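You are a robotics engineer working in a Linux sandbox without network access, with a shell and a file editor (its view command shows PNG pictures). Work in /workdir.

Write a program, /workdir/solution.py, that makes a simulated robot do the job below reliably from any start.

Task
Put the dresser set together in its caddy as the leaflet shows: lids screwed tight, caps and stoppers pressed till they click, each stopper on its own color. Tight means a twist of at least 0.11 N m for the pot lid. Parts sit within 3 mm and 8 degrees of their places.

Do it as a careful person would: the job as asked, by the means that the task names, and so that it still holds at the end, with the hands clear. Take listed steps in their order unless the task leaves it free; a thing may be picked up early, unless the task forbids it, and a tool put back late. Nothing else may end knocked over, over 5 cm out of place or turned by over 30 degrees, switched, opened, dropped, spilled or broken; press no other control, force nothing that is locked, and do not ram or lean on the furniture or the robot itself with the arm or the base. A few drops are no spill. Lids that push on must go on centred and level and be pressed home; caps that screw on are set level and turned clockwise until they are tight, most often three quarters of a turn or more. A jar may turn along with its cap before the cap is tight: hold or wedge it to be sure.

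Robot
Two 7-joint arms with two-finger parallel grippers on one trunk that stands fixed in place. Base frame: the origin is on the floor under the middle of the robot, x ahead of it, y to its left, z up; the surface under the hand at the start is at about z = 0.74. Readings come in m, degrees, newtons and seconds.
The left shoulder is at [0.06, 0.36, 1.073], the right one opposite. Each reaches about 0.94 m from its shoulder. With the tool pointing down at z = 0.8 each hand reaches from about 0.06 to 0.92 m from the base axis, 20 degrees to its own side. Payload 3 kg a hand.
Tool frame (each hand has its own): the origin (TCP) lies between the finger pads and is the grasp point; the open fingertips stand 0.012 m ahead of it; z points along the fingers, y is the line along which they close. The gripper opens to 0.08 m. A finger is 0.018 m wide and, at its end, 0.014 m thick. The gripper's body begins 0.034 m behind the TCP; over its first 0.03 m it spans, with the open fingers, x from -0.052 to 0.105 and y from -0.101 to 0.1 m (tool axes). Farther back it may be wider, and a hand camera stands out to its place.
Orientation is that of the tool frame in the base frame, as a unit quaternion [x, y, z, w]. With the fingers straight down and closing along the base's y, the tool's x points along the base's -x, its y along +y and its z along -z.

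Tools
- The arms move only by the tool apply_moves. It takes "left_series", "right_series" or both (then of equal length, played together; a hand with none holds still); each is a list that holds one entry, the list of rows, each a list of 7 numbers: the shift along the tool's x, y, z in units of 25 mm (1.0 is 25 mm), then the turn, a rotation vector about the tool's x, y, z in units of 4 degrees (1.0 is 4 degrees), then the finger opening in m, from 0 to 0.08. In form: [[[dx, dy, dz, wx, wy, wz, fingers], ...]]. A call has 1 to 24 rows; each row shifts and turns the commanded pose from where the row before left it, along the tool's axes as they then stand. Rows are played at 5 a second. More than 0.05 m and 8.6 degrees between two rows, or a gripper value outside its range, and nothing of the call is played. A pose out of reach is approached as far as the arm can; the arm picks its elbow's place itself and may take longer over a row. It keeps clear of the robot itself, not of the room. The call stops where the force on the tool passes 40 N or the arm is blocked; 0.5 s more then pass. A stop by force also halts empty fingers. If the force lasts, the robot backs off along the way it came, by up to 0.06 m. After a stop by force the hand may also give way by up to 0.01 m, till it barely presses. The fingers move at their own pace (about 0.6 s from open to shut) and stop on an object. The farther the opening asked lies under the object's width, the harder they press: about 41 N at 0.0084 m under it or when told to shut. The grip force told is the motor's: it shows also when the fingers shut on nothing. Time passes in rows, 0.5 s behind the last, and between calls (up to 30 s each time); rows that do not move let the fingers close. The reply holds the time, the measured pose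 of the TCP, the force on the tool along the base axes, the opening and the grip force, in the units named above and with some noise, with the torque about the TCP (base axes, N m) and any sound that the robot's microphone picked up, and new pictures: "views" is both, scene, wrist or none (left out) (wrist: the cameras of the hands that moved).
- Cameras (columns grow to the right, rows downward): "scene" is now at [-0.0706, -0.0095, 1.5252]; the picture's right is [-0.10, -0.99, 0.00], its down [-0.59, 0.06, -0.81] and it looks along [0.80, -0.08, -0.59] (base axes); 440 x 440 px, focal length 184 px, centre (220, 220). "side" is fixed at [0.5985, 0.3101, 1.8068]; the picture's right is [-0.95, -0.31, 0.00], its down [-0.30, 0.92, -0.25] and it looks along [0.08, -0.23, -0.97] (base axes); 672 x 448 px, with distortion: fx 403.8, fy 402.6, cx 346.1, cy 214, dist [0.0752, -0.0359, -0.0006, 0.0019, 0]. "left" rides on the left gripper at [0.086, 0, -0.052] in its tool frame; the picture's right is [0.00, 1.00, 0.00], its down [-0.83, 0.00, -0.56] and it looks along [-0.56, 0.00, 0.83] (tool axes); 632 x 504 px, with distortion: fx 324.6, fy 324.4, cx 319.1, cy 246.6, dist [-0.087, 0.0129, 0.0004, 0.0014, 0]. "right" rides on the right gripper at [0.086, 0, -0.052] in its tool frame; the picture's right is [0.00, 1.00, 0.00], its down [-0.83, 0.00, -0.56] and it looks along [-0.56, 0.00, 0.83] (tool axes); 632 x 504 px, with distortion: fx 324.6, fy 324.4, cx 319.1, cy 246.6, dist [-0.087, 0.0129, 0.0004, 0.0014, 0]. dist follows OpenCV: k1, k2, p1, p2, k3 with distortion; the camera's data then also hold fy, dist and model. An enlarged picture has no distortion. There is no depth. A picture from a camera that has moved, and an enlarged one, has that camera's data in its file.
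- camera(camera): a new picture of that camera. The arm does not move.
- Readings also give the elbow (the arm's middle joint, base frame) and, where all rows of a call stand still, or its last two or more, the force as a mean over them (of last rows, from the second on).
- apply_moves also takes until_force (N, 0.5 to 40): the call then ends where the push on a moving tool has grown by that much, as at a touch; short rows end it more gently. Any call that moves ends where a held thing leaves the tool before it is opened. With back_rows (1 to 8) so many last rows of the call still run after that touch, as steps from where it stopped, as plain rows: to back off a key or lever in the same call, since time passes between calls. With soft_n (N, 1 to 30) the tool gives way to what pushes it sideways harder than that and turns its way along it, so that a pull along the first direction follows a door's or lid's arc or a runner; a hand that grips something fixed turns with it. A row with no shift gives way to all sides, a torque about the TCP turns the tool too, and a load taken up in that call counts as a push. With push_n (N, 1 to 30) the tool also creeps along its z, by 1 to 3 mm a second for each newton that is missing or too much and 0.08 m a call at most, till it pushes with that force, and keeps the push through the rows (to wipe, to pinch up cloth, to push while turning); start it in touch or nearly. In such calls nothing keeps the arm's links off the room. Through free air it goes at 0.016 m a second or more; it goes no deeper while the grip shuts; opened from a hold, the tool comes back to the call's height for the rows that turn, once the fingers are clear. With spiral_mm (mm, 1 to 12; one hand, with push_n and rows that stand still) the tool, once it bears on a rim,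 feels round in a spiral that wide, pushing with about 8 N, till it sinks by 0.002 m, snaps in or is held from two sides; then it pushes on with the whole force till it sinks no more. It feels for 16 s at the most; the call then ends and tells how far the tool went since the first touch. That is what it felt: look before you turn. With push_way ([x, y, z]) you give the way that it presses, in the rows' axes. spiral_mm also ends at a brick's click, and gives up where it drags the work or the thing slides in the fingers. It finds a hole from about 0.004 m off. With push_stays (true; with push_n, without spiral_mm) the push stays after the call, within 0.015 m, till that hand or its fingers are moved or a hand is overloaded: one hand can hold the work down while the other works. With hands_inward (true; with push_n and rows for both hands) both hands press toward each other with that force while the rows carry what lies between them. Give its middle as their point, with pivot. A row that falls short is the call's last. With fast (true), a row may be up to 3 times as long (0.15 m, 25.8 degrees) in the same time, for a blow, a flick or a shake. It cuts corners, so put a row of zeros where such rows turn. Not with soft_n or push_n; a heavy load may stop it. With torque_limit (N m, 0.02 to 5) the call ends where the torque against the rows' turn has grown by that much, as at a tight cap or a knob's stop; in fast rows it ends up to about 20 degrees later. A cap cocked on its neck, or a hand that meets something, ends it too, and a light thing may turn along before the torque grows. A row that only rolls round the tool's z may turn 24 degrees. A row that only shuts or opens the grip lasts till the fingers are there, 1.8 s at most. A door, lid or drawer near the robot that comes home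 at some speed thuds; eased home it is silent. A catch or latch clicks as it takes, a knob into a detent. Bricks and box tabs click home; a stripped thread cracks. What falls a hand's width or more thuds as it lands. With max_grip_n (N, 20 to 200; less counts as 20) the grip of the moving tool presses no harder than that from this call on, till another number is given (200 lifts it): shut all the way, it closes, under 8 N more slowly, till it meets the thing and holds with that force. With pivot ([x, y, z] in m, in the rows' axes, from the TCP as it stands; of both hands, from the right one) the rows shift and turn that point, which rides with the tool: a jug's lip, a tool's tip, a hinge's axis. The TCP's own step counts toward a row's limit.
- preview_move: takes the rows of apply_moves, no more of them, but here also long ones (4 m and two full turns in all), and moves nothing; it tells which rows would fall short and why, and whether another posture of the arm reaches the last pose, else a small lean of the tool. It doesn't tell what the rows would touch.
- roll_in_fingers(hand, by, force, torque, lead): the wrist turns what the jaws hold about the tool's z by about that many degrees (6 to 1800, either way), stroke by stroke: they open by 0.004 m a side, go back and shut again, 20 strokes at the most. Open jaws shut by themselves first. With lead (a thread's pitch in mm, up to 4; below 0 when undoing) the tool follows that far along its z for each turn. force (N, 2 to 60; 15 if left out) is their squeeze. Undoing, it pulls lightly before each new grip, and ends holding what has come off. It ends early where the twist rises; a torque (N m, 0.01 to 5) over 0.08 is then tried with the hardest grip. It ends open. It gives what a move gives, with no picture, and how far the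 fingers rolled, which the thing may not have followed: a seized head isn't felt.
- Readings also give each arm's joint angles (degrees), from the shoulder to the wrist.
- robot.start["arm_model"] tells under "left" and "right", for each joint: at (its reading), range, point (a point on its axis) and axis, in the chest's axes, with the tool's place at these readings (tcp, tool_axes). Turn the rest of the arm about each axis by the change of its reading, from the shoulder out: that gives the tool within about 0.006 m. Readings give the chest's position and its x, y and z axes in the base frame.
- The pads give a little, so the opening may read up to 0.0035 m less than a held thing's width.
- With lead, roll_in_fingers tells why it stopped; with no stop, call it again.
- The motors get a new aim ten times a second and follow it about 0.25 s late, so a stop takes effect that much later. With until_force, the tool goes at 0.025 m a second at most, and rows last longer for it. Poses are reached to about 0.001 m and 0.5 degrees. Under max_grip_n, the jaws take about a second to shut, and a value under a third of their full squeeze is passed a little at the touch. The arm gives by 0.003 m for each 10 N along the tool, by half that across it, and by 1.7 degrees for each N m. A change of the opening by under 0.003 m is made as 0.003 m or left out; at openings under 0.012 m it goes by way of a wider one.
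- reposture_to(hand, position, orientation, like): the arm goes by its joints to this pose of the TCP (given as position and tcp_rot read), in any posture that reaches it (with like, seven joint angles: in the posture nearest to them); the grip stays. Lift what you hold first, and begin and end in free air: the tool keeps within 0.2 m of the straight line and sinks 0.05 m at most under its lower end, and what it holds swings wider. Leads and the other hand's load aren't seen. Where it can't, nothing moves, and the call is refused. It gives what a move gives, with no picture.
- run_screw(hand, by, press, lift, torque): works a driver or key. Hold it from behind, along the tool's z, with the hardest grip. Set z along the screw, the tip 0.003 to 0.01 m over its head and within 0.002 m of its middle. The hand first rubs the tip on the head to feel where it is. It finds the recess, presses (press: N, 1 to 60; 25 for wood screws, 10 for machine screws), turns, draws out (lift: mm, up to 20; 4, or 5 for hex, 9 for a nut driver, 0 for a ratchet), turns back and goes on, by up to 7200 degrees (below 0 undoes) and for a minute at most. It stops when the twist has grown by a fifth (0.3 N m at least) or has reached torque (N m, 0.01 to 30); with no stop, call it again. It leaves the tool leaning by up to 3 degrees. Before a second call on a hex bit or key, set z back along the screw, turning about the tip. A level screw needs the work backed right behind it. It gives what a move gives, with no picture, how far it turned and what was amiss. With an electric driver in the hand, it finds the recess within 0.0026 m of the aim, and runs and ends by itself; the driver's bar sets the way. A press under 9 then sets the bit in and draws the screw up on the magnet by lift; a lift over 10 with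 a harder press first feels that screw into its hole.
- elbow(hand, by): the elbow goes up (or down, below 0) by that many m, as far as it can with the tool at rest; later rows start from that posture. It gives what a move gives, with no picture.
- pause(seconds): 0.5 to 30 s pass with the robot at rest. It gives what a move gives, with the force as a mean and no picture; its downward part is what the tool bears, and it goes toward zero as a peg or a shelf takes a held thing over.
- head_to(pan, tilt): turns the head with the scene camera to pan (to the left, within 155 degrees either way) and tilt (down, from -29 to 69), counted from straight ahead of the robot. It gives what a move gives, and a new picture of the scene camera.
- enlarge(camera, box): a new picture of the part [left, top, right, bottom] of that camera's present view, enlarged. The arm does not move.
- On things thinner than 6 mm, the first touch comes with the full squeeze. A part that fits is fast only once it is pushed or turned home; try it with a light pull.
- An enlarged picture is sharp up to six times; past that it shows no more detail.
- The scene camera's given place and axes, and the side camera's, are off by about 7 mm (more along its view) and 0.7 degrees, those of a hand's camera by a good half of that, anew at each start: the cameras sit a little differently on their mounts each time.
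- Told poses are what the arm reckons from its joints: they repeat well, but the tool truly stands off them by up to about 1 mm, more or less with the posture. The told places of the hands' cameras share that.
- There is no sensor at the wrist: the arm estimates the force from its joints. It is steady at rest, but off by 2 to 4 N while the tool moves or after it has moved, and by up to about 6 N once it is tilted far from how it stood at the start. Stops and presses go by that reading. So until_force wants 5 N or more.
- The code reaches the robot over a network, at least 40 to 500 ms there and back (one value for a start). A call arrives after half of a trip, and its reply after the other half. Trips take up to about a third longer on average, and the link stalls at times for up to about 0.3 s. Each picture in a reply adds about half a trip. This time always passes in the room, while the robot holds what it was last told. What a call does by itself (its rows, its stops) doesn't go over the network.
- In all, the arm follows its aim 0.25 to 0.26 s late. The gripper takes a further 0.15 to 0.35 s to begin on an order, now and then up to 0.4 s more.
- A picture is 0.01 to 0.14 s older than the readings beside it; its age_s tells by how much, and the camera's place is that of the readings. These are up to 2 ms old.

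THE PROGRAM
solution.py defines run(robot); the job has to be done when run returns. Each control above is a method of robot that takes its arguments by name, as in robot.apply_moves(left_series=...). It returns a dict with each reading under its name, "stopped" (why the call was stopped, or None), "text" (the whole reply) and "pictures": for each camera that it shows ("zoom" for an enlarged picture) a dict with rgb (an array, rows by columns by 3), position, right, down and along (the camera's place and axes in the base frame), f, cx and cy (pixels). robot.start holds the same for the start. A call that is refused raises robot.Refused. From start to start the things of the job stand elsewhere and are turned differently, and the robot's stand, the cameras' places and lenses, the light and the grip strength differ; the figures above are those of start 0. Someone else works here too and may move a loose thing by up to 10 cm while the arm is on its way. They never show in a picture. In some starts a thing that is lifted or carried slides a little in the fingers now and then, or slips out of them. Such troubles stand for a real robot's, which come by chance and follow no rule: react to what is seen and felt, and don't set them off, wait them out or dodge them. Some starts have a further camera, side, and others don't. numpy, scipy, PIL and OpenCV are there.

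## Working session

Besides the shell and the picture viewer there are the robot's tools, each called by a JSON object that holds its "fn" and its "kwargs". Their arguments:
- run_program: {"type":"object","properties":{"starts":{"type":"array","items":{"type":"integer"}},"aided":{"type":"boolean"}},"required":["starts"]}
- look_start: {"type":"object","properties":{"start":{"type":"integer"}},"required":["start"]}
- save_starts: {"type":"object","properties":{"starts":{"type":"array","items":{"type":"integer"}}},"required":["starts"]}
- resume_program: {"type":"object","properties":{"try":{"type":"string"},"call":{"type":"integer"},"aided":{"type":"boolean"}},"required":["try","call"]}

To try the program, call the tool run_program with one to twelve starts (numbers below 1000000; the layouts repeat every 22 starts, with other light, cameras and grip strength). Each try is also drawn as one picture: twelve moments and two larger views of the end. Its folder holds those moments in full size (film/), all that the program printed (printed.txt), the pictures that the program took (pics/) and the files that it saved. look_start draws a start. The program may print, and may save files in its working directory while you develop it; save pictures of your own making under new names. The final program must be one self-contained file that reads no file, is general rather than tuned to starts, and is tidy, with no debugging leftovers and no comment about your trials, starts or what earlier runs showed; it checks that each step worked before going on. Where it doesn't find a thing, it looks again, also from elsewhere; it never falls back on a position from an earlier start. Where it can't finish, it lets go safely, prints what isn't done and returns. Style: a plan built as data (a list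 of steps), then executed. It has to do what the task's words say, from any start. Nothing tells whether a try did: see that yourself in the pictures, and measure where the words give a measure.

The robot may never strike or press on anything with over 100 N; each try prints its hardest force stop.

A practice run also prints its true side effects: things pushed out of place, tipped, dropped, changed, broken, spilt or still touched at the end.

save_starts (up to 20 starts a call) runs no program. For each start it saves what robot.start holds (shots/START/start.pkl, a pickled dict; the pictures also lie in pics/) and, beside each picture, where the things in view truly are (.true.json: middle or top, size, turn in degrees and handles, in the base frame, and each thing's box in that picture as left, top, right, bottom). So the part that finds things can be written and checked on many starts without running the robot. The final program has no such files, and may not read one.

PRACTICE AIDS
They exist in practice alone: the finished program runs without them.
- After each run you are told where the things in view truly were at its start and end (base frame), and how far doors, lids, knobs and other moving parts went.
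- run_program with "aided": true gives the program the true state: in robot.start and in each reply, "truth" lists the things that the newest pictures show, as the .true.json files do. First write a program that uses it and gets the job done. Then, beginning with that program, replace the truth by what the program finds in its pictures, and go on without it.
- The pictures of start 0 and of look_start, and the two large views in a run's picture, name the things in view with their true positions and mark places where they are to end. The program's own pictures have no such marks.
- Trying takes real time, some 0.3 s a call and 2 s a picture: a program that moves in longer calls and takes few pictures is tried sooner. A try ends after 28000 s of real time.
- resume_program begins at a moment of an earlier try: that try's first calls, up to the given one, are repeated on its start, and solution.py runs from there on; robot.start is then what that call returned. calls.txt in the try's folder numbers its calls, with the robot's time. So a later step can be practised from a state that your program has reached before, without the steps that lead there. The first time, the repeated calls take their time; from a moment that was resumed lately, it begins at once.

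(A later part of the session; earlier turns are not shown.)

```bash
cd /workdir; cat src/70_handling.py src/80_job.py
```

```text
# ----------------------------------------------------------------- handling


class Handler:
    """Takes things, carries them and sets them down."""

    def __init__(self, bench):
        self.bench = bench

    def approach(self, thing, hand, grasp, opening):
        """Brings the hand to just above the thing, looking at it on the way; returns the tool's pose for the grasp."""
        bench = self.bench
        clear = carry(thing.pose, thing.shape.skin)[:, 2].max() + FINGERTIP + 10 * MM

        def above(height):
            tool = thing.pose @ grasp.tool
            return raised(tool, max(height - tool[2, 3], 8 * MM))

        view = bench.look_from(hand, above(max(CRUISE, clear + 0.03)), opening)
        bench.confirm(view, thing)
        bench.review(view, thing)
        hand.move(above(clear), step=0.015)
        bench.confirm(hand.view(), thing)
        return thing.pose @ grasp.tool

    def touch(self, thing, hand, grasp):
        hand.move(raised(self.approach(thing, hand, grasp, 0.0), -4 * MM), step=0.002, until_force=6)

    def grip(self, thing, hand, grasp, squeeze=GENTLE_GRIP):
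        goal = self.approach(thing, hand, grasp, grasp.width + SPARE_OPENING)
        if hand.move(goal, step=0.005, until_force=8):
            raise Mishap(f"the fingers met something on their way to the {thing.name}")
        hand.set_fingers(0.0, squeeze)
        if not grasp.width - grasp.give < hand.opening < grasp.width + 2 * MM:
            raise Mishap(f"the fingers didn't close on the {thing.name}")

    def take(self, thing, hand, grasp):
        self.grip(thing, hand, grasp)
        thing.put(thing.pose, hand)
        thing.grip = thing.local = shifted(thing.local, -carry(thing.local, thing.shape.middle) * (0, 1, 0))
        hand.move(raised(hand.pose, 0.02), step=0.007)
        self.bench.check_load(hand)

    def hover(self, thing, goal, base, depth):
        """Brings a held thing to just over the goal, and lines it up with base by sight; returns the goal as seen."""
        bench, hand = self.bench, thing.base
        place = goal if base is None else inverse(base.pose) @ goal

        def target():
            return place if base is None else base.pose @ place

        def measure(view):
            bench.inspect(hand, view)
            if base is not None:
                bench.confirm(view, base)

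        measure(bench.look_from(hand, raised(target(), depth + 0.025) @ inverse(thing.local)))
        tool = raised(target(), 4 * MM * (base is None)) @ inverse(thing.local)
        if hand.linkage.posture(tool).spare < 0 or bench.room().hand_gaps(hand, tool, hand.opening).min() < -0.5 * MM:
            raise Mishap(f"the {thing.name} can't be set down as it is held")
        for _ in range(3):
            stopped = hand.move(raised(target(), depth + 0.005) @ inverse(thing.local), step=0.005, until_force=8)
            bench.check_load(hand)
            if stopped:
                raise Mishap(f"the {thing.name} met something over its place")
            measure(hand.view())
            if offset_between(thing.pose, target()) < (2 if base is None else 0.6) * MM:
                break
        return target()

    def set_down(self, thing, goal, base=None, depth=5 * MM):
        """Lowers a held thing till it touches, feels for the way in if it bears on a rim,
        and lets go if it has got to the goal."""
        hand, target = thing.base, self.hover(thing, goal, base, depth)
        leeway = (7 if base is None else 3) * MM

        def height():
            self.bench.check_load(hand)
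            return thing.pose[2, 3] - target[2, 3]

        hand.move(raised(target, -leeway) @ inverse(thing.local), step=0.002, until_force=6)
        for feeling in ({}, {"spiral_mm": 3}):
            if base is not None and height() > leeway:
                hand.push(8, **feeling)
                hand.move(raised(hand.pose, -max(height() + leeway, MM)), step=0.002, until_force=6)
        if height() > leeway:
            raise Mishap(f"the {thing.name} stuck on its way down")
        thing.put(target, base)
        if thing.clings and base is not None:
            self.wipe_off(hand, thing)
        self.withdraw(hand)
        if base is None:
            self.check_release(hand, thing)

    def wipe_off(self, hand, thing):
        """Opens the fingers and moves them to and fro past a thing that its base holds back."""
        hand.set_fingers(hand.opening + SPARE_OPENING)
        middle, along, room = hand.pose, unit(hand.pose[:3, 0] * [1, 1, 0]), self.bench.room(thing)
        for reach in (8, -8, 10, -10, 12, -12, 13, -13, 0):
            pose = shifted(middle, reach * MM * along)
            if room.crowding(hand, pose, hand.opening) < np.inf:
                hand.move(pose, step=0.004, until_force=12)

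    def check_release(self, hand, thing):
        """A thing may cling to a finger and come up with it; shutting the fingers shows that."""
        if Room([thing]).hand_gaps(hand, hand.pose, 0.0).min() < 3 * MM:
            return
        hand.set_fingers(0.0)
        thing.clings = hand.opening > 6 * MM
        if thing.clings:
            thing.put(hand.pose @ thing.grip, hand)
            raise Mishap(f"the {thing.name} clings to a finger")

    def withdraw(self, hand):
        """Opens a hand that carries nothing, and raises it clear of the things."""
        if not self.bench.load(hand) and hand.fingers < hand.opening - 2 * MM:
            hand.set_fingers(hand.opening + SPARE_OPENING)
        if hand.pose[2, 3] < CRUISE + 0.03:
            hand.move(raised(hand.pose, 0.055), step=0.015)
            self.bench.check_load(hand)

    def bring(self, thing, base, place, depth):
        """Carries the thing, by way of the table if need be, to its place on base; returns the hand that did it."""
        for _ in range(6):
            route, last = plan_route(self.bench, thing, base.pose @ place)
            fallen = not is_upright(thing.pose)
            if route.hand is None:
                self.dislodge(thing)
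                raise Mishap(f"the {thing.name} can't be brought to its place")
            if thing.base is not route.hand:
                self.take(thing, route.hand, route.grasp)
            if last:
                self.set_down(thing, route.goal, base, depth)
                return route.hand
            self.set_down(thing, route.goal)
            if fallen and is_upright(route.goal):
                thing.forget()
                self.bench.search()
        raise Mishap(f"the {thing.name} gets no nearer to its place")

    def dislodge(self, thing):
        """Gets a thing into the open by any grasp at all, or else by dragging it; it has to be measured anew."""
        bench = self.bench
        if thing.base not in bench.hands:
            route = best_route(bench.room(thing), bench.hands, makeshifts(thing.kind), thing.pose, [thing.pose])
            if route.hand is None:
                return self.drag(thing)
            self.take(thing, route.hand, route.grasp)
        self.put_aside(thing.base)

    def drag(self, thing):
        route = plan_drag(self.bench, thing)
        if route.hand is None:
            raise thing.lose("is out of the hands' reach")
        hand, way = route.hand, route.goal[:3, 3] - thing.pose[:3, 3]
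        self.touch(thing, hand, route.grasp)
        hand.move(shifted(hand.pose, way), step=0.004, **hand.pressing(6))
        thing.put(route.goal, None)
        thing.forget()
        self.withdraw(hand)

    def put_aside(self, hand):
        """Lowers what the hand holds by touch onto the nearest bare table, and lets go; it has to be measured anew."""
        thing = self.bench.load(hand)
        if thing is None:
            return
        room = self.bench.room()
        foot = np.r_[carry(thing.pose, thing.shape.middle)[:2], lowest(thing.shape, thing.pose)]
        spots = free_spots(self.bench, thing, [(foot, 0.0), (hand.linkage.shoulder, 0.72)], 8)
        tools = [shifted(hand.pose, spot + 5 * MM * UP - foot) for spot in spots]
        costs = [hand.linkage.posture(tool).strain + room.crowding(hand, tool, hand.opening) + k
                 for k, tool in enumerate(tools)]
        if min(costs, default=np.inf) < np.inf:
            with contextlib.suppress(Mishap):
                self.bench.go(hand, raised(tools[np.argmin(costs)], 0.025))
        hand.move(raised(hand.pose, TABLE - 0.02 - lowest(thing.shape, thing.pose)), step=0.003, until_force=6)
        thing.forget()
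        self.withdraw(hand)
        self.check_release(hand, thing)

    def handiest(self, thing, options):
        """The best hand, and the best of the options, for working on a thing where it is."""
        route = best_route(self.bench.room(thing), self.bench.hands, options, thing.pose, [thing.pose])
        if route.hand is None:
            raise thing.lose("is out of the hands' reach")
        return route.hand, route.grasp
# ------------------------------------------------------------------ the job


@dataclass(frozen=True)
class Step:
    """After the action, the part is at `place` in the frame of base, `depth` deep in or over it (mm)."""
    action: str
    part: str
    base: str
    place: tuple
    depth: float


def into_pocket(part, pocket):
    return [Step("set", part, "caddy", (*POCKETS[pocket][:2], 8), 15)]


def onto(action, part, base, loose, home, depth):
    return [Step("set", part, base, (0, 0, loose), depth), Step(action, part, base, (0, 0, home), depth)]


SIDES = ("left", "right")
PLAN = list(itertools.chain(
    *(into_pocket(f"{side} pot", f"{side} pot") for side in SIDES),
    *(onto("screw", f"{side} lid", f"{side} pot", 35, 30, 5) for side in SIDES),
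    *(into_pocket(f"{colour} bottle", colour) for colour in ("green", "blue", "pink")),
    *(onto("press", f"{colour} stopper", f"{colour} bottle", 62, 60, 9) for colour in ("green", "blue", "pink")),
    *(into_pocket(f"{side} lipstick", f"{side} lipstick") for side in SIDES),
    *(onto("press", f"{side} cap", f"{side} lipstick", 30, 28.4, 29) for side in SIDES)))

TRIES = 8
TWIST = 0.2
PUSHES = (12, 18, 24, 30, 36)


class Job:
    """Carries out the plan's steps. Each action raises a Mishap unless its check shows that it worked."""

    def __init__(self, robot):
        self.robot, self.bench = robot, Bench(robot)
        self.handler = Handler(self.bench)
        self.done, self.clicked = set(), set()

    def set(self, part, base, place, depth):
        self.clicked.discard(part)
        clicks = {hand: hand.clicks for hand in self.bench.hands}
        hand = self.handler.bring(part, base, place, depth)
        if hand.clicks > clicks[hand]:
            self.clicked.add(part)
        try:
            self.bench.check_seat(hand.view(), part, depth)
        except Mishap:
            self.handler.check_release(hand, part)
            raise

    def screw(self, part, base, place, depth):
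        hand, grasp = self.handler.handiest(part, [grasp for grasp in grasps(part.kind) if grasp.cost == 0])
        self.handler.grip(part, hand, grasp, FULL_GRIP)
        hand.screw(720, 0.08)
        # Short turns from here on, so that the caddy can't be swung round.
        tight = any(hand.screw(25, TWIST) for _ in range(3)) and hand.screw(15, TWIST)
        self.handler.withdraw(hand)
        part.put(base.pose @ place, base)
        view = hand.view()
        self.bench.follow_turn(view, part.pose[:3, 3])
        self.bench.check_seat(view, part, depth)
        if not tight:
            raise Mishap(f"the {part.name} isn't tight")

    def press(self, part, base, place, depth):
        hand, grasp = self.handler.handiest(part, fingertips_at(part.shape.height))
        clicks = hand.clicks
        self.handler.touch(part, hand, grasp)
        for force in PUSHES:
            hand.push(force)
            if hand.clicks > clicks or part in self.clicked:
                self.clicked.add(part)
                part.put(base.pose @ place, base)
                break
        self.handler.withdraw(hand)
        self.bench.check_seat(hand.view(), part, depth)
        if part not in self.clicked:
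            raise Mishap(f"the {part.name} didn't click")

    def pending(self):
        """The steps still to do, among them those of a part that has left its place."""
        things = self.bench.things
        self.done = {step for step in self.done if things[step.part].base is things[step.base]}
        return [step for step in PLAN if step not in self.done]

    def next_step(self):
        self.bench.search()
        step, things = self.pending()[0], self.bench.things
        action = getattr(self, step.action)
        action(things[step.part], things[step.base], frame(np.multiply(step.place, MM)), step.depth * MM)
        self.done.add(step)

    def attempt(self, work):
        """Does the work. After a mishap it gets the hands clear and tries again, now and then with a fresh grasp."""
        for count in range(1, TRIES + 1):
            try:
                return work()
            except (Mishap, self.robot.Refused):
                if count == TRIES:
                    raise
            for hand in self.bench.hands:
                with contextlib.suppress(Mishap):
                    self.handler.withdraw(hand)
                    if count % 3 == 0:
                        self.handler.put_aside(hand)

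    def finish(self):
        """Leaves the hands empty and clear."""
        for hand in self.bench.hands:
            with contextlib.suppress(Mishap, self.robot.Refused):
                self.handler.withdraw(hand)
                self.handler.put_aside(hand)
                self.bench.park(hand)


def run(robot):
    job = Job(robot)
    try:
        job.attempt(job.bench.survey)
        while job.pending():
            job.attempt(job.next_step)
    except (Mishap, robot.Refused) as trouble:
        print(f"Stopped: {trouble}")
    job.finish()
    for step in job.pending():
        print(f"Not done: {step.action} the {step.part}")
```

```bash
cd /workdir; cat src/00_head.py src/25_kinds.py src/40_arms.py src/60_grasps.py
```

```text
"""Puts the dresser set together in its caddy, in the leaflet's order.

The hand cameras find the parts by colour and measure them by fitting their outlines. The job is
a list of steps (PLAN); each step is carried out, checked, and tried again if the check fails.
"""

import contextlib
import functools
import itertools
import math
import operator
from dataclasses import dataclass, replace

import cv2
import numpy as np
from scipy.optimize import least_squares
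from scipy.spatial.transform import Rotation

# -------------------------------------------------------------- the set's parts


@dataclass(frozen=True)
class Kind:
    """paint: colour of the shape's first solid; period: the turn that leaves it the same, 0 if round;
    grips: heights (mm) at which the fingers may take it."""
    shape: Shape
    paint: str
    period: float = 0
    grips: tuple = ()

    @property
    def large(self):
        return self.shape.size > 0.15


def bottle(body):
    return Shape(body, Turned([(9.5, 55.7), (9.5, 71)], rings=[(9.5, 55.7), (9.5, 71)]))


TABLE = 0.74
POCKETS = {"left pot": (-92, -36, 46, 46), "right pot": (92, -36, 46, 46),
           "green": (85, 33, 52, 30), "blue": (0, 33, 43.8), "pink": (-85, 33, 40, 40),
           "left lipstick": (-22, -36, 20.6), "right lipstick": (22, -36, 20.6)}

CADDY = Kind(Shape(Block((-135, -75, 3), (135, 75, 23), holes=POCKETS.values()),
                   Block((-130, 66, 43), (130, 72, 48), 2, drawn=False),
                   Block((-130, 66, 23), (-124, 72, 48), 2, drawn=False),
                   Block((124, 66, 23), (130, 72, 48), 2, drawn=False)), "red wood", 360)
BOARD = Kind(Shape(Block((-90, -55, 0), (90, 55, 16))), "pale wood", 180)
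POT = Kind(Shape(Block((-22, -22, 0), (22, 22, 30), 4.1),
                 Turned([(17.4, 30), (17.4, 38.8), (16.2, 40)], rings=[(13, 40)])), "white", 90, (28,))
LID = Kind(Shape(Turned([(21.45, 0), (21.45, 15.2), (17, 16.5), (1, 17)], rings=[(21.45, 15.2), (18, 0)])),
           "gold", 0, (15, 16.5))
BOTTLES = {"green": Kind(bottle(Block((-25, -14, 0), (25, 14, 55.7), 4.3)), "green", 180, (45, 72)),
           "pink": Kind(bottle(Block((-19, -19, 0), (19, 19, 55.7), 4.3)), "pink", 90, (45, 72)),
           "blue": Kind(bottle(Turned([(19, 0), (20.9, 1.5), (20.9, 47.6), (18.2, 53.7), (9.5, 55.7)])),
                        "blue", 0, (44, 72))}
STOPPER = Shape(Turned([(7, 15), (10.8, 19.8), (10.8, 30), (8.4, 36.5), (1.5, 39.7)]),
                Turned([(3.6, 0), (4.8, 2), (4.8, 11), (8.9, 11), (8.9, 15)]))
STOPPERS = {colour: Kind(STOPPER, colour, 0, (27, 30)) for colour in BOTTLES}
LIPSTICK = Kind(Shape(Turned([(8.45, 0), (9.45, 1), (9.45, 28.1)]),
                      Turned([(7.35, 28.1), (7.35, 42.6), (6.2, 44.7), (5.75, 44.7), (5.75, 52.9), (2, 59)],
                             rings=[(7.35, 28.1), (5.75, 44.7)])), "gold", 0, (29,))
CAP = Kind(Shape(Turned([(10.45, 0), (10.45, 37), (1, 38)], rings=[(10.45, 37)])), "black", 0, (30,))
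LEAFLET = Kind(Shape(Block((-210, 0, 0), (210, 6, 304))), "white", 360)
LEAFLET_LEAN = turn("x", -29)

# Where the small parts are handed out on the board (mm).
BOARD_PLACES = {"pink stopper": (50, -30, 5), "green stopper": (0, -30, 5), "blue stopper": (-50, -30, 5),
                "left lipstick": (-66, 30, 4), "right lipstick": (-22, 30, 4),
                "left cap": (22, 30, 4), "right cap": (66, 30, 4)}

# Log brightness, log red/green and log blue/green against the table: (middle, spread).
PAINTS = {"red wood": ((-0.9, 0.53, -0.28), (0.95, 0.22, 0.2)),
          "pale wood": ((-0.1, 0.15, -0.34), (0.45, 0.11, 0.16)),
          "white": ((0.48, -0.02, -0.01), (0.33, 0.1, 0.1)),
          "black": ((-1.8, 0.1, -0.1), (1.1, 0.35, 0.5)),
          "gold": ((-0.3, 0.21, -1.05), (0.75, 0.18, 0.5)),
          "pink": ((-0.05, 0.35, 0.1), (0.75, 0.24, 0.13)),
          "green": ((-0.3, -0.37, -0.25), (0.85, 0.24, 0.22)),
          "blue": ((-0.2, -0.28, 0.34), (0.8, 0.21, 0.23))}
# --------------------------------------------------------------------- arms

POINTING_DOWN = np.diag([1.0, -1.0, -1.0])
FINGERTIP = 11 * MM
GENTLE_GRIP, FULL_GRIP = 20, 200
HAND_BODY = Shape(Block((-24, -102, -56), (24, 102, -34), 4), Block((-32, -102, -106), (32, 102, -52), 8),
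                  Block((-53, -18, -90), (-24, 18, -44)), Block((24, -21, -106), (105, 21, -52), 6),
                  Block((64, -19, -76), (86, 19, -40), 2), Block((-46, -46, -290), (46, 46, -100), 30))
WRIST = Shape(Block((-57, -115, -57), (57, 115, 57), 52))


@functools.lru_cache(maxsize=None)
def fingers_at(millimetres):
    """The two fingers in the tool frame at this opening."""
    solids = []
    for side, (inner, outer, wide, back, tip) in itertools.product(
            (-1, 1), ((0, 14, 9, -8.5, 11), (7, 20, 10, -18, -8.5), (12, 27, 11, -36, -18))):
        ends = sorted((side * (millimetres / 2 + inner), side * (millimetres / 2 + outer)))
        solids.append(Block((-wide, ends[0], back), (wide, ends[1], tip)))
    return Shape(*solids)


def tool_pose(position, heading, tilt=0.0):
    """The tool pointing down with its camera toward heading, then tilted so that the camera rises."""
    return frame(position, turn("z", heading) @ turn("y", -tilt) @ POINTING_DOWN)


def camera_pose(picture):
    axes = np.transpose([picture["right"], picture["down"], picture["along"]])
    return frame(picture["position"], Rotation.from_matrix(axes).as_matrix())


class Mishap(Exception):
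    """Something didn't go as expected; the step may be tried again."""


@dataclass(frozen=True)
class Posture:
    """wrist: where that joint is; side: the way from there to the tool's axis; spare: the reach that is left (mm);
    roll: the last joint's angle; strain: how awkward it all is, infinite if the arm can't do it."""
    wrist: np.ndarray
    side: np.ndarray
    spare: np.ndarray
    roll: np.ndarray
    strain: np.ndarray


class Linkage:
    """What an arm can reach, reckoned with its elbow up in the plane through shoulder and wrist."""

    def __init__(self, start, side):
        model = start["arm_model"][side]
        chest = frame(start["chest position"], np.transpose(start["chest axes"]))
        points, axes = carry(chest, model["point"]), unit(np.array(model["axis"]) @ chest[:3, :3].T)
        self.first = chest @ frame(model["tcp"], Rotation.from_matrix(np.transpose(model["tool_axes"])).as_matrix())
        self.shoulder, elbow, wrist = points[1], points[3], points[5]
        self.upper, self.fore = np.linalg.norm(elbow - self.shoulder), np.linalg.norm(wrist - elbow)
        self.skew = math.acos(abs(unit(wrist - elbow) @ axes[4]))
        x, y, self.ahead = -carry(inverse(self.first), wrist)
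        self.aside = math.hypot(x, y)
        self.sense = np.sign(axes[6] @ self.first[:3, 2])
        self.roll_range = np.array(model["range"][6])
        self.roll_zero = model["at"][6] + self.sense * math.degrees(math.atan2(y, x))

    def posture(self, poses):
        """What tool poses (one, or an array of them) ask of the arm."""
        axis = poses[..., :3, 2]
        flange = poses[..., :3, 3] - self.ahead * axis
        forearm = outward = unit((flange - self.shoulder) * [1, 1, 0])
        for _ in range(4):
            side = unit(forearm - dot(forearm, axis)[..., None] * axis)
            wrist = flange - self.aside * side
            span = np.linalg.norm(wrist - self.shoulder, axis=-1, keepdims=True)
            way = (wrist - self.shoulder) / span
            cosine = (span ** 2 + self.fore ** 2 - self.upper ** 2) / (2 * span * self.fore)
            dip = self.skew + np.arccos(np.minimum(cosine, 1))
            forearm = np.cos(dip) * way + np.sin(dip) * unit(way[..., 2:] * way - UP)
        bend = np.degrees(np.arccos(np.clip(dot(forearm, axis), -1, 1))) * np.sign(dot(side, outward))
        bearing = np.degrees(np.arctan2(dot(side, poses[..., :3, 1]), dot(side, poses[..., :3, 0])))
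        roll = self.roll_range.mean() + wrap(self.roll_zero - self.sense * bearing - self.roll_range.mean())
        spare = (self.upper + self.fore - span[..., 0]) / MM
        stop = np.minimum(roll - self.roll_range[0], self.roll_range[1] - roll)
        strain = (np.maximum(35 - spare, 0) ** 2 + np.maximum(35 - bend, 0) ** 2) / 144 + np.maximum(30 - stop, 0) / 10
        return Posture(wrist, side, spare, roll, np.where((spare > 3) & (bend > 14) & (stop > 10), strain, np.inf))

    def wrist(self, pose):
        """The pose of the wrist's housing."""
        posture, axis = self.posture(pose), pose[:3, 2]
        return frame(posture.wrist, np.transpose([posture.side, np.cross(axis, posture.side), axis]))

    def glide(self, a, b, step):
        """Poses from a to b; the tool rolls the way round that its last joint allows."""
        swing = Rotation.align_vectors([b[:3, 2]], [a[:3, 2]])[0]
        rest = (swing.as_matrix() @ a[:3, :3]).T @ b[:3, :3]
        twist = math.degrees(math.atan2(rest[1, 0], rest[0, 0]))
        twist += 360 * round((self.sense * (self.posture(b).roll - self.posture(a).roll) - twist) / 360)
        count = math.ceil(max(gap_between(a, b) / step, math.hypot(math.degrees(swing.magnitude()), twist) / 8, 1))
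        return [frame(a[:3, 3] + share * (b[:3, 3] - a[:3, 3]),
                      (swing ** share).as_matrix() @ a[:3, :3] @ turn("z", share * twist))
                for share in np.arange(1, count + 1) / count]


class Hand:
    """One arm with its gripper and camera."""

    def __init__(self, robot, side):
        self.robot, self.side = robot, side
        self.linkage = Linkage(robot.start, side)
        self.told_mount = inverse(self.linkage.first) @ camera_pose(robot.start["pictures"][side])
        self.mount, self.bias, self.grey = self.told_mount, np.zeros(3), None
        self.clicks = 0
        self.note(robot.start)
        self.fingers = min(self.opening, 0.08)

    def note(self, reply):
        def reading(name):
            return reply[f"{self.side}_{name}"]

        self.pose = frame(reading("position") + self.bias, Rotation.from_quat(reading("tcp_rot")).as_matrix())
        self.opening, self.roll = reading("opening"), reading("joint angles")[6]
        self.clicks += "snap" in reply.get("heard", "")
        self.reply = reply
        return reply

    def play(self, poses, **options):
        """Steps through the poses from where the tool stands; returns why it was stopped, if it was."""
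        rows = []
        for a, b in zip([self.pose] + poses, poses):
            step = inverse(a) @ b
            spin = Rotation.from_matrix(step[:3, :3]).as_rotvec(degrees=True)
            rows.append([float(v) for v in (*step[:3, 3] / 0.025, *spin / 4, self.fingers)])
        views = options.pop("views", "none")
        while rows:
            batch, rows = rows[:24], rows[24:]
            self.note(self.robot.apply_moves(**{f"{self.side}_series": [batch]}, **options,
                                             views="none" if rows else views))
            if self.reply["stopped"]:
                break
        return self.reply["stopped"]

    def move(self, goal, step=0.045, **options):
        return self.play(self.linkage.glide(self.pose, goal, step), **options)

    def set_fingers(self, opening, squeeze=GENTLE_GRIP):
        self.fingers = min(opening, 0.08)
        self.play([self.pose], max_grip_n=squeeze)

    def pressing(self, force):
        """The options for a move all through which the tool presses straight down with that force."""
        return {"push_n": force, "push_way": [float(v) for v in -self.pose[2, :3]]}

    def push(self, force, **options):
        """Presses down with that force for a moment; what is over 30 N comes from going deeper."""
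        self.play([self.pose] * 8, **self.pressing(min(force, 30)), **options)
        if force > 30:
            self.move(raised(self.pose, -0.008), step=0.001, until_force=force - 30)

    def screw(self, degrees, torque):
        """Turns what is between the fingers clockwise; returns whether it was the torque that ended it."""
        self.note(self.robot.roll_in_fingers(hand=self.side, by=degrees, force=30, torque=torque, lead=3))
        self.fingers = min(self.opening, 0.08)
        return "rose to the torque" in self.reply["text"]

    def view(self):
        """What the hand's camera shows now."""
        picture = (self.reply.get("pictures") or {}).get(self.side)
        if picture is None:
            self.play([self.pose], views="wrist")
            picture = self.reply["pictures"][self.side]
        # The picture's axes are told more finely than the tool's quaternion.
        self.pose = frame(self.pose[:3, 3], (camera_pose(picture) @ inverse(self.told_mount))[:3, :3])
        view = View(picture, self.pose, self.mount, fingers_at(round(self.opening / MM)), self.grey)
        self.grey = view.grey
        return view

    def looking_at(self, point, heading, tilt, distance):
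        """The tool pose from which the camera has the point a little above its picture's middle."""
        pose = tool_pose((0, 0, 0), heading, tilt)
        return shifted(pose, point - carry(pose @ self.mount, unit(np.array([0, -0.12, 1])) * distance))

    def calibrate(self, views, poses):
        """Finds the camera's true seat on the hand, and the arm's error in height, from fits of the caddy
        in several views. Returns the caddy's pose and the error (pixels) that is left."""
        marks = grid((-135, 0, 135), (-75, 0, 75), [23]) * MM
        seen = [carry(inverse(view.pose) @ pose, marks) for view, pose in zip(views, poses)]
        guess = upright(*np.mean([pose[:2, 3] for pose in poses], 0), TABLE, yaw_of(poses[0]))
        spread = np.r_[np.diag(slack((5, 5, 5), (0.5, 0.5, 0.5))), np.diag(slack((20, 20, 2), (0, 0, 3)))]

        def unpack(x):
            step = x * spread
            return nudged(self.told_mount, step[:6], self.told_mount[:3, 3]), nudged(guess, step[6:], guess[:3, 3])

        def errors(x):
            mount, caddy = unpack(x)
            due = [carry(inverse(view.tool @ mount) @ caddy, marks) for view in views]
            return np.r_[(unit(np.array(due)) - unit(np.array(seen))).ravel() * views[0].focal[0], 0.5 * x]

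        answer = least_squares(errors, np.zeros(12))
        self.mount, caddy = unpack(answer.x)
        rise = TABLE - caddy[2, 3]
        self.bias, self.pose = self.bias + rise * UP, raised(self.pose, rise)
        return raised(caddy, rise), np.sqrt(np.mean(answer.fun[:-12] ** 2))
# ----------------------------------------------------------- choosing grasps

SPARE_OPENING = 8 * MM
RELAY_COST = 4.0
COST = operator.attrgetter("cost")


@dataclass(frozen=True)
class Grasp:
    """tool: the tool's pose in the thing's frame; width: the thing's width between the pads;
    give: by how much less than that the fingers may end up apart."""
    tool: np.ndarray
    width: float
    cost: float
    give: float = 5 * MM


@dataclass(frozen=True)
class Route:
    """One hand takes a thing with a grasp and brings it to the pose `goal`."""
    cost: float = np.inf
    hand: Hand = None
    grasp: Grasp = None
    goal: np.ndarray = None


def standing_holds(kind):
    """(height, tilt, how far short of the axis, cost): from above, or slanted and short for a far reach.
    The fingers' lowest edge is equally high at every tilt. A hold by the neck doesn't square a boxy bottle.
    A cap's thin wall is better kept across the pads' groove, in which it could wedge."""
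    leans = [(tilt, 0) for tilt in (0, 14, -14, 26)] + list(itertools.product((35, 40, 44), (0, 5, 10, 15, 20)))
    for (rank, height), (tilt, short) in itertools.product(enumerate(kind.grips), leans):
        on_body = height * MM < kind.shape.solids[0].high[2] + 3 * MM
        dip = lowest(fingers_at(0), tool_pose(UP * FINGERTIP, 0, tilt)) / MM
        by_neck = 8 if kind.period else 3
        cost = (abs(tilt) / 16) ** 1.3 + 0.5 * short + (short / 10) ** 4 + (0.7 * rank if on_body else by_neck)
        yield height - dip, tilt, short, cost + 4 * (kind is CAP and tilt == 0)


def fallen_holds(kind):
    """The same for a thing that doesn't stand: from all round, so that the hand can turn it by a right angle."""
    body, core = kind.shape.solids[0], kind.shape.core[2] / MM
    heights = np.arange(body.high[2] / MM + 2, body.low[2] / MM - 3, -5)
    for height, quarter, skew, short in itertools.product(heights, range(-180, 180, 90), (0, 38, 45, 52), (0, 3, 6, 9)):
        tilt = quarter + skew
        yield height, tilt, short * np.sign(tilt), 8 + round(abs(height - core) / 8 + short / 3) + bool(skew)


def rough_holds(kind):
    """The same at any tilt and anywhere along the thing, but for a lipstick's soft end."""
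    heights = np.arange(-2, 40 if kind is LIPSTICK else kind.shape.height / MM + 4, 4)
    for height, tilt, short in itertools.product(heights, range(-180, 180, 18), (0, 3, 6, 9)):
        yield height, tilt, short * np.sign(tilt), abs(height - kind.shape.core[2] / MM) / 8 + short / 3


@functools.cache
def grasps(kind, holds=standing_holds):
    """All ways of taking a thing across its axis."""
    skin, found = np.vstack([solid.skin(2 * MM) for solid in kind.shape.solids]), []
    for height, tilt, short, cost in holds(kind):
        boxy = kind.period and height * MM < kind.shape.solids[0].high[2] + 3 * MM
        step, period = (90, kind.period) if boxy else (15, kind.period or 15)
        for heading in range(0, period, step):
            tool = tool_pose(turn("z", heading) @ (-short, 0, height) * MM, heading, tilt)
            points = carry(inverse(tool), skin)
            x, y, z = np.abs(points[:, 0]), 2 * np.abs(points[:, 1]), points[:, 2]
            width = y[(x < 9 * MM) & (z < 11 * MM)].max(initial=0)
            on_pads = y[(x < 7 * MM) & (np.abs(z - MM) < 8 * MM)].max(initial=0)
            widest = y[np.abs(skin[:, 2] - height * MM) < 9 * MM].max()
            if on_pads > 0.88 * max(widest, width) and HAND_BODY.distance(points).min() > 2 * MM:
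                found += [Grasp(frame(rotation=turn("z", a)) @ tool, width, cost) for a in range(0, 360, period)]
    return found


def grasps_at(kind, pose):
    return grasps(kind, standing_holds if is_upright(pose) else fallen_holds)


@functools.cache
def makeshifts(kind):
    """Grasps that do for lifting a thing out of a tight corner: rough ones, also askew, and end to end."""
    found = list(grasps(kind, rough_holds))
    for grasp, slew in itertools.product(grasps(kind, rough_holds), [frame(rotation=turn("z", a)) for a in (25, -25)]):
        wider = 0.1 * grasp.width + 6 * MM
        found.append(Grasp(grasp.tool @ slew, grasp.width + wider, grasp.cost + 2, grasp.give + wider))
    for heading, quarter, short in itertools.product(range(0, 360, 15), (90, -90), (0, 3, 6, 9)):
        tool = tool_pose(kind.shape.middle, heading, 90) @ frame((0, 0, -short * MM), turn("z", quarter))
        found += [Grasp(tool, kind.shape.height, 3 + short / 3)] if kind is not LIPSTICK else []
    return [grasp for grasp in found if grasp.width + SPARE_OPENING < 0.08]


def fingertips_at(height):
    """All ways of putting the shut fingers' tips on a point at this height over the origin."""
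    return [Grasp(tool_pose(UP * height, heading, tilt) @ frame((0, 0, -FINGERTIP)), 0.0, abs(tilt))
            for heading in range(0, 360, 15) for tilt in (0, 7, -7, 14, -14)]


def likenesses(kind, pose, free=False):
    """The pose in all the turns about its axis that look the same, or in any turn if that is free."""
    return [pose @ frame(rotation=turn("z", a)) for a in range(0, 360, 15 if free or not kind.period else kind.period)]


def from_above(tools):
    """Whether the tool comes from above with its closing line about level."""
    return (tools[..., 2, 2] < -0.55) & (np.abs(tools[..., 2, 1]) < 0.24)


def best_route(room, hands, options, start, goals, limit=np.inf):
    """The handiest way, at a cost under the limit, to take a thing at the pose `start` and hold it at a goal."""
    tools, best = np.array([grasp.tool for grasp in options]), Route()
    usable = np.flatnonzero(from_above(start @ tools))
    pairs = np.argwhere(from_above(np.array(goals) @ tools[usable, None]))
    ways, ends = usable[pairs[:, 0]], pairs[:, 1]
    costs = []
    for hand in hands:
        pick, place = (hand.linkage.posture(poses @ tools[ways]) for poses in (start, np.array(goals)[ends]))
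        turning = (np.abs(pick.roll - hand.roll) + np.abs(place.roll - pick.roll)) / 250
        costs.append(np.array([options[way].cost for way in ways]) + pick.strain + place.strain + turning)
    for side, k in zip(*np.unravel_index(np.argsort(costs, axis=None), np.shape(costs))):
        cost, hand, grasp, goal = costs[side][k], hands[side], options[ways[k]], goals[ends[k]]
        if cost >= limit:
            break
        for pose in (start, goal):
            cost += room.crowding(hand, pose @ grasp.tool, grasp.width + SPARE_OPENING) if cost < limit else 0
        if cost < limit:
            best, limit = Route(cost, hand, grasp, goal), cost - 0.2
    return best


def free_spots(bench, thing, reaches, count):
    """Places for the thing within the stretch of table that things first stood on: roomy, back from the edge,
    and near enough to each of reaches: (point, distance)."""
    radius = np.linalg.norm(thing.shape.high[:2]) if is_upright(thing.pose) else thing.shape.size / 2
    low, high = bench.corners
    points = grid(*(np.arange(a + 0.015, b - 0.015, 0.008) for a, b in zip(low, high)), [TABLE])
    cost = np.maximum(radius - np.minimum(points[:, :2] - low, high - points[:, :2]).min(1), 0) / 0.01
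    cost += (np.maximum(bench.edge + (0.06 if thing.kind.period else 0.11) - points[:, 0], 0) / 0.02) ** 2
    for other in bench.known(thing):
        gap = other.shape.distance(carry(inverse(other.pose), points + 0.012 * UP)) - radius
        cost += np.where(gap < 0.012, np.inf, (np.maximum(0.045 - gap, 0) / 0.015) ** 2)
    for point, distance in reaches:
        cost += np.maximum(np.linalg.norm((points - point)[:, :2], axis=1) - distance, 0) / 0.04
    spots = []
    while len(spots) < count and cost.min(initial=np.inf) < np.inf:
        spots.append(points[cost.argmin()])
        cost[np.linalg.norm(points - spots[-1], axis=1) < 0.05] = np.inf
    return spots


def laid_out(kind, spot):
    """For each way that a thing may lie at the spot, or be upside down there, its like poses."""
    for attitude in level_attitudes(kind)[1:]:
        for yaw in range(0, 360 if abs(attitude[2, 2]) < 0.5 else 1, 30):
            rotation = turn("z", yaw) @ attitude
            pose = frame(spot - rotation @ kind.shape.middle, rotation)
            yield likenesses(kind, raised(pose, TABLE - lowest(kind.shape, pose)), abs(attitude[2, 2]) > 0.5)


def plan_drag(bench, thing):
    """How shut fingertips on its back can draw a thing to where a hand can take it.
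    A round thing that lies is drawn lengthwise, since it would roll."""
    kind, start, room, best = thing.kind, thing.pose, bench.room(thing), Route()
    top = np.r_[carry(start, kind.shape.core)[:2], carry(start, kind.shape.solids[0].skin(2 * MM))[:, 2].max()]
    touches = [replace(touch, tool=inverse(start) @ frame(top) @ touch.tool) for touch in fingertips_at(0.0)]
    lengthwise, rolls = unit(start[:3, 2] * [1, 1, 0]), not kind.period and abs(start[2, 2]) < 0.5
    tightest = min(room.gaps([(kind.shape, start)])[:-1].min(), 0) - MM
    for way in (lengthwise, -lengthwise) if rolls else [turn("z", heading)[0] for heading in range(0, 360, 20)]:
        path = []
        for goal in (shifted(start, way * distance) for distance in np.arange(0.01, 0.16, 0.01)):
            if room.gaps([(kind.shape, goal)])[:-1].min() < tightest:
                break
            if not bench.in_bounds(kind.shape, shifted(goal, way * 0.02)):
                break
            path.append(goal)
            toll = len(path) / 2 + best_route(room, bench.hands, grasps_at(kind, goal), goal, [goal], best.cost).cost
            if toll >= best.cost:
                continue
            drag = best_route(room, bench.hands, touches, start, [goal], best.cost - toll)
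            if drag.hand and all(room.crowding(drag.hand, pose @ drag.grasp.tool, 0.0) < np.inf for pose in path):
                best = replace(drag, cost=toll + drag.cost)
    return best


def plan_route(bench, thing, target):
    """The next leg of the thing's way to the target, and whether it is the last. Where no hand reaches both
    ends well, the thing is stood on the table first; where no hand can stand it up, it is laid so that one can."""
    kind, room, standing = thing.kind, bench.room(thing), is_upright(thing.pose)
    if thing.base in bench.hands:
        hands, holds = [thing.base], [Grasp(inverse(thing.local), thing.base.opening, 0.0 if standing else 8.0)]
    else:
        hands, holds = bench.hands, grasps_at(kind, thing.pose)

    def by_way_of(rival, stage):
        """The first of two legs, with the cost of both, if that beats the rival."""
        middles, ends = stage
        toll = RELAY_COST + lean_of(middles[0]) / 9
        first = best_route(room, hands, holds, thing.pose, middles, rival.cost - toll)
        if first.hand is None:
            return rival
        second = best_route(room, bench.hands, grasps_at(kind, first.goal), first.goal, ends,
                            rival.cost - toll - first.cost)
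        # Standing on the table is a gain even if the way on from there isn't clear yet.
        onward = min(second.cost, 100) if is_upright(first.goal) else second.cost
        return min(rival, replace(first, cost=toll + first.cost + onward), key=COST)

    goals = likenesses(kind, target)
    direct = best = best_route(room, hands, holds, thing.pose, goals)
    if direct.cost > RELAY_COST + 2:
        # A makeshift grasp is good enough only for bringing a thing to where it can be taken better.
        direct = best = replace(direct, cost=direct.cost + (max(0, direct.grasp.cost - 5) if direct.hand else 0))
        nearest = [min(bench.hands, key=lambda hand: offset_between(frame(hand.linkage.shoulder), pose))
                   for pose in (thing.pose, target)]
        reaches = [(hand.linkage.shoulder, 0.72) for hand in nearest] + [(thing.pose[:3, 3], 0.1 if standing else 0.3)]
        spots = free_spots(bench, thing, reaches, 5 if standing else 8)
        stands = [likenesses(kind, frame(spot), True) for spot in spots]
        best = functools.reduce(by_way_of, [(stand, goals) for stand in stands], best)
        if best.cost > 50 and not standing:
            stages = [(poses, stand) for spot, stand in zip(spots, stands) for poses in laid_out(kind, spot)]
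            best = functools.reduce(by_way_of, stages, best)
    return best, best is direct
```

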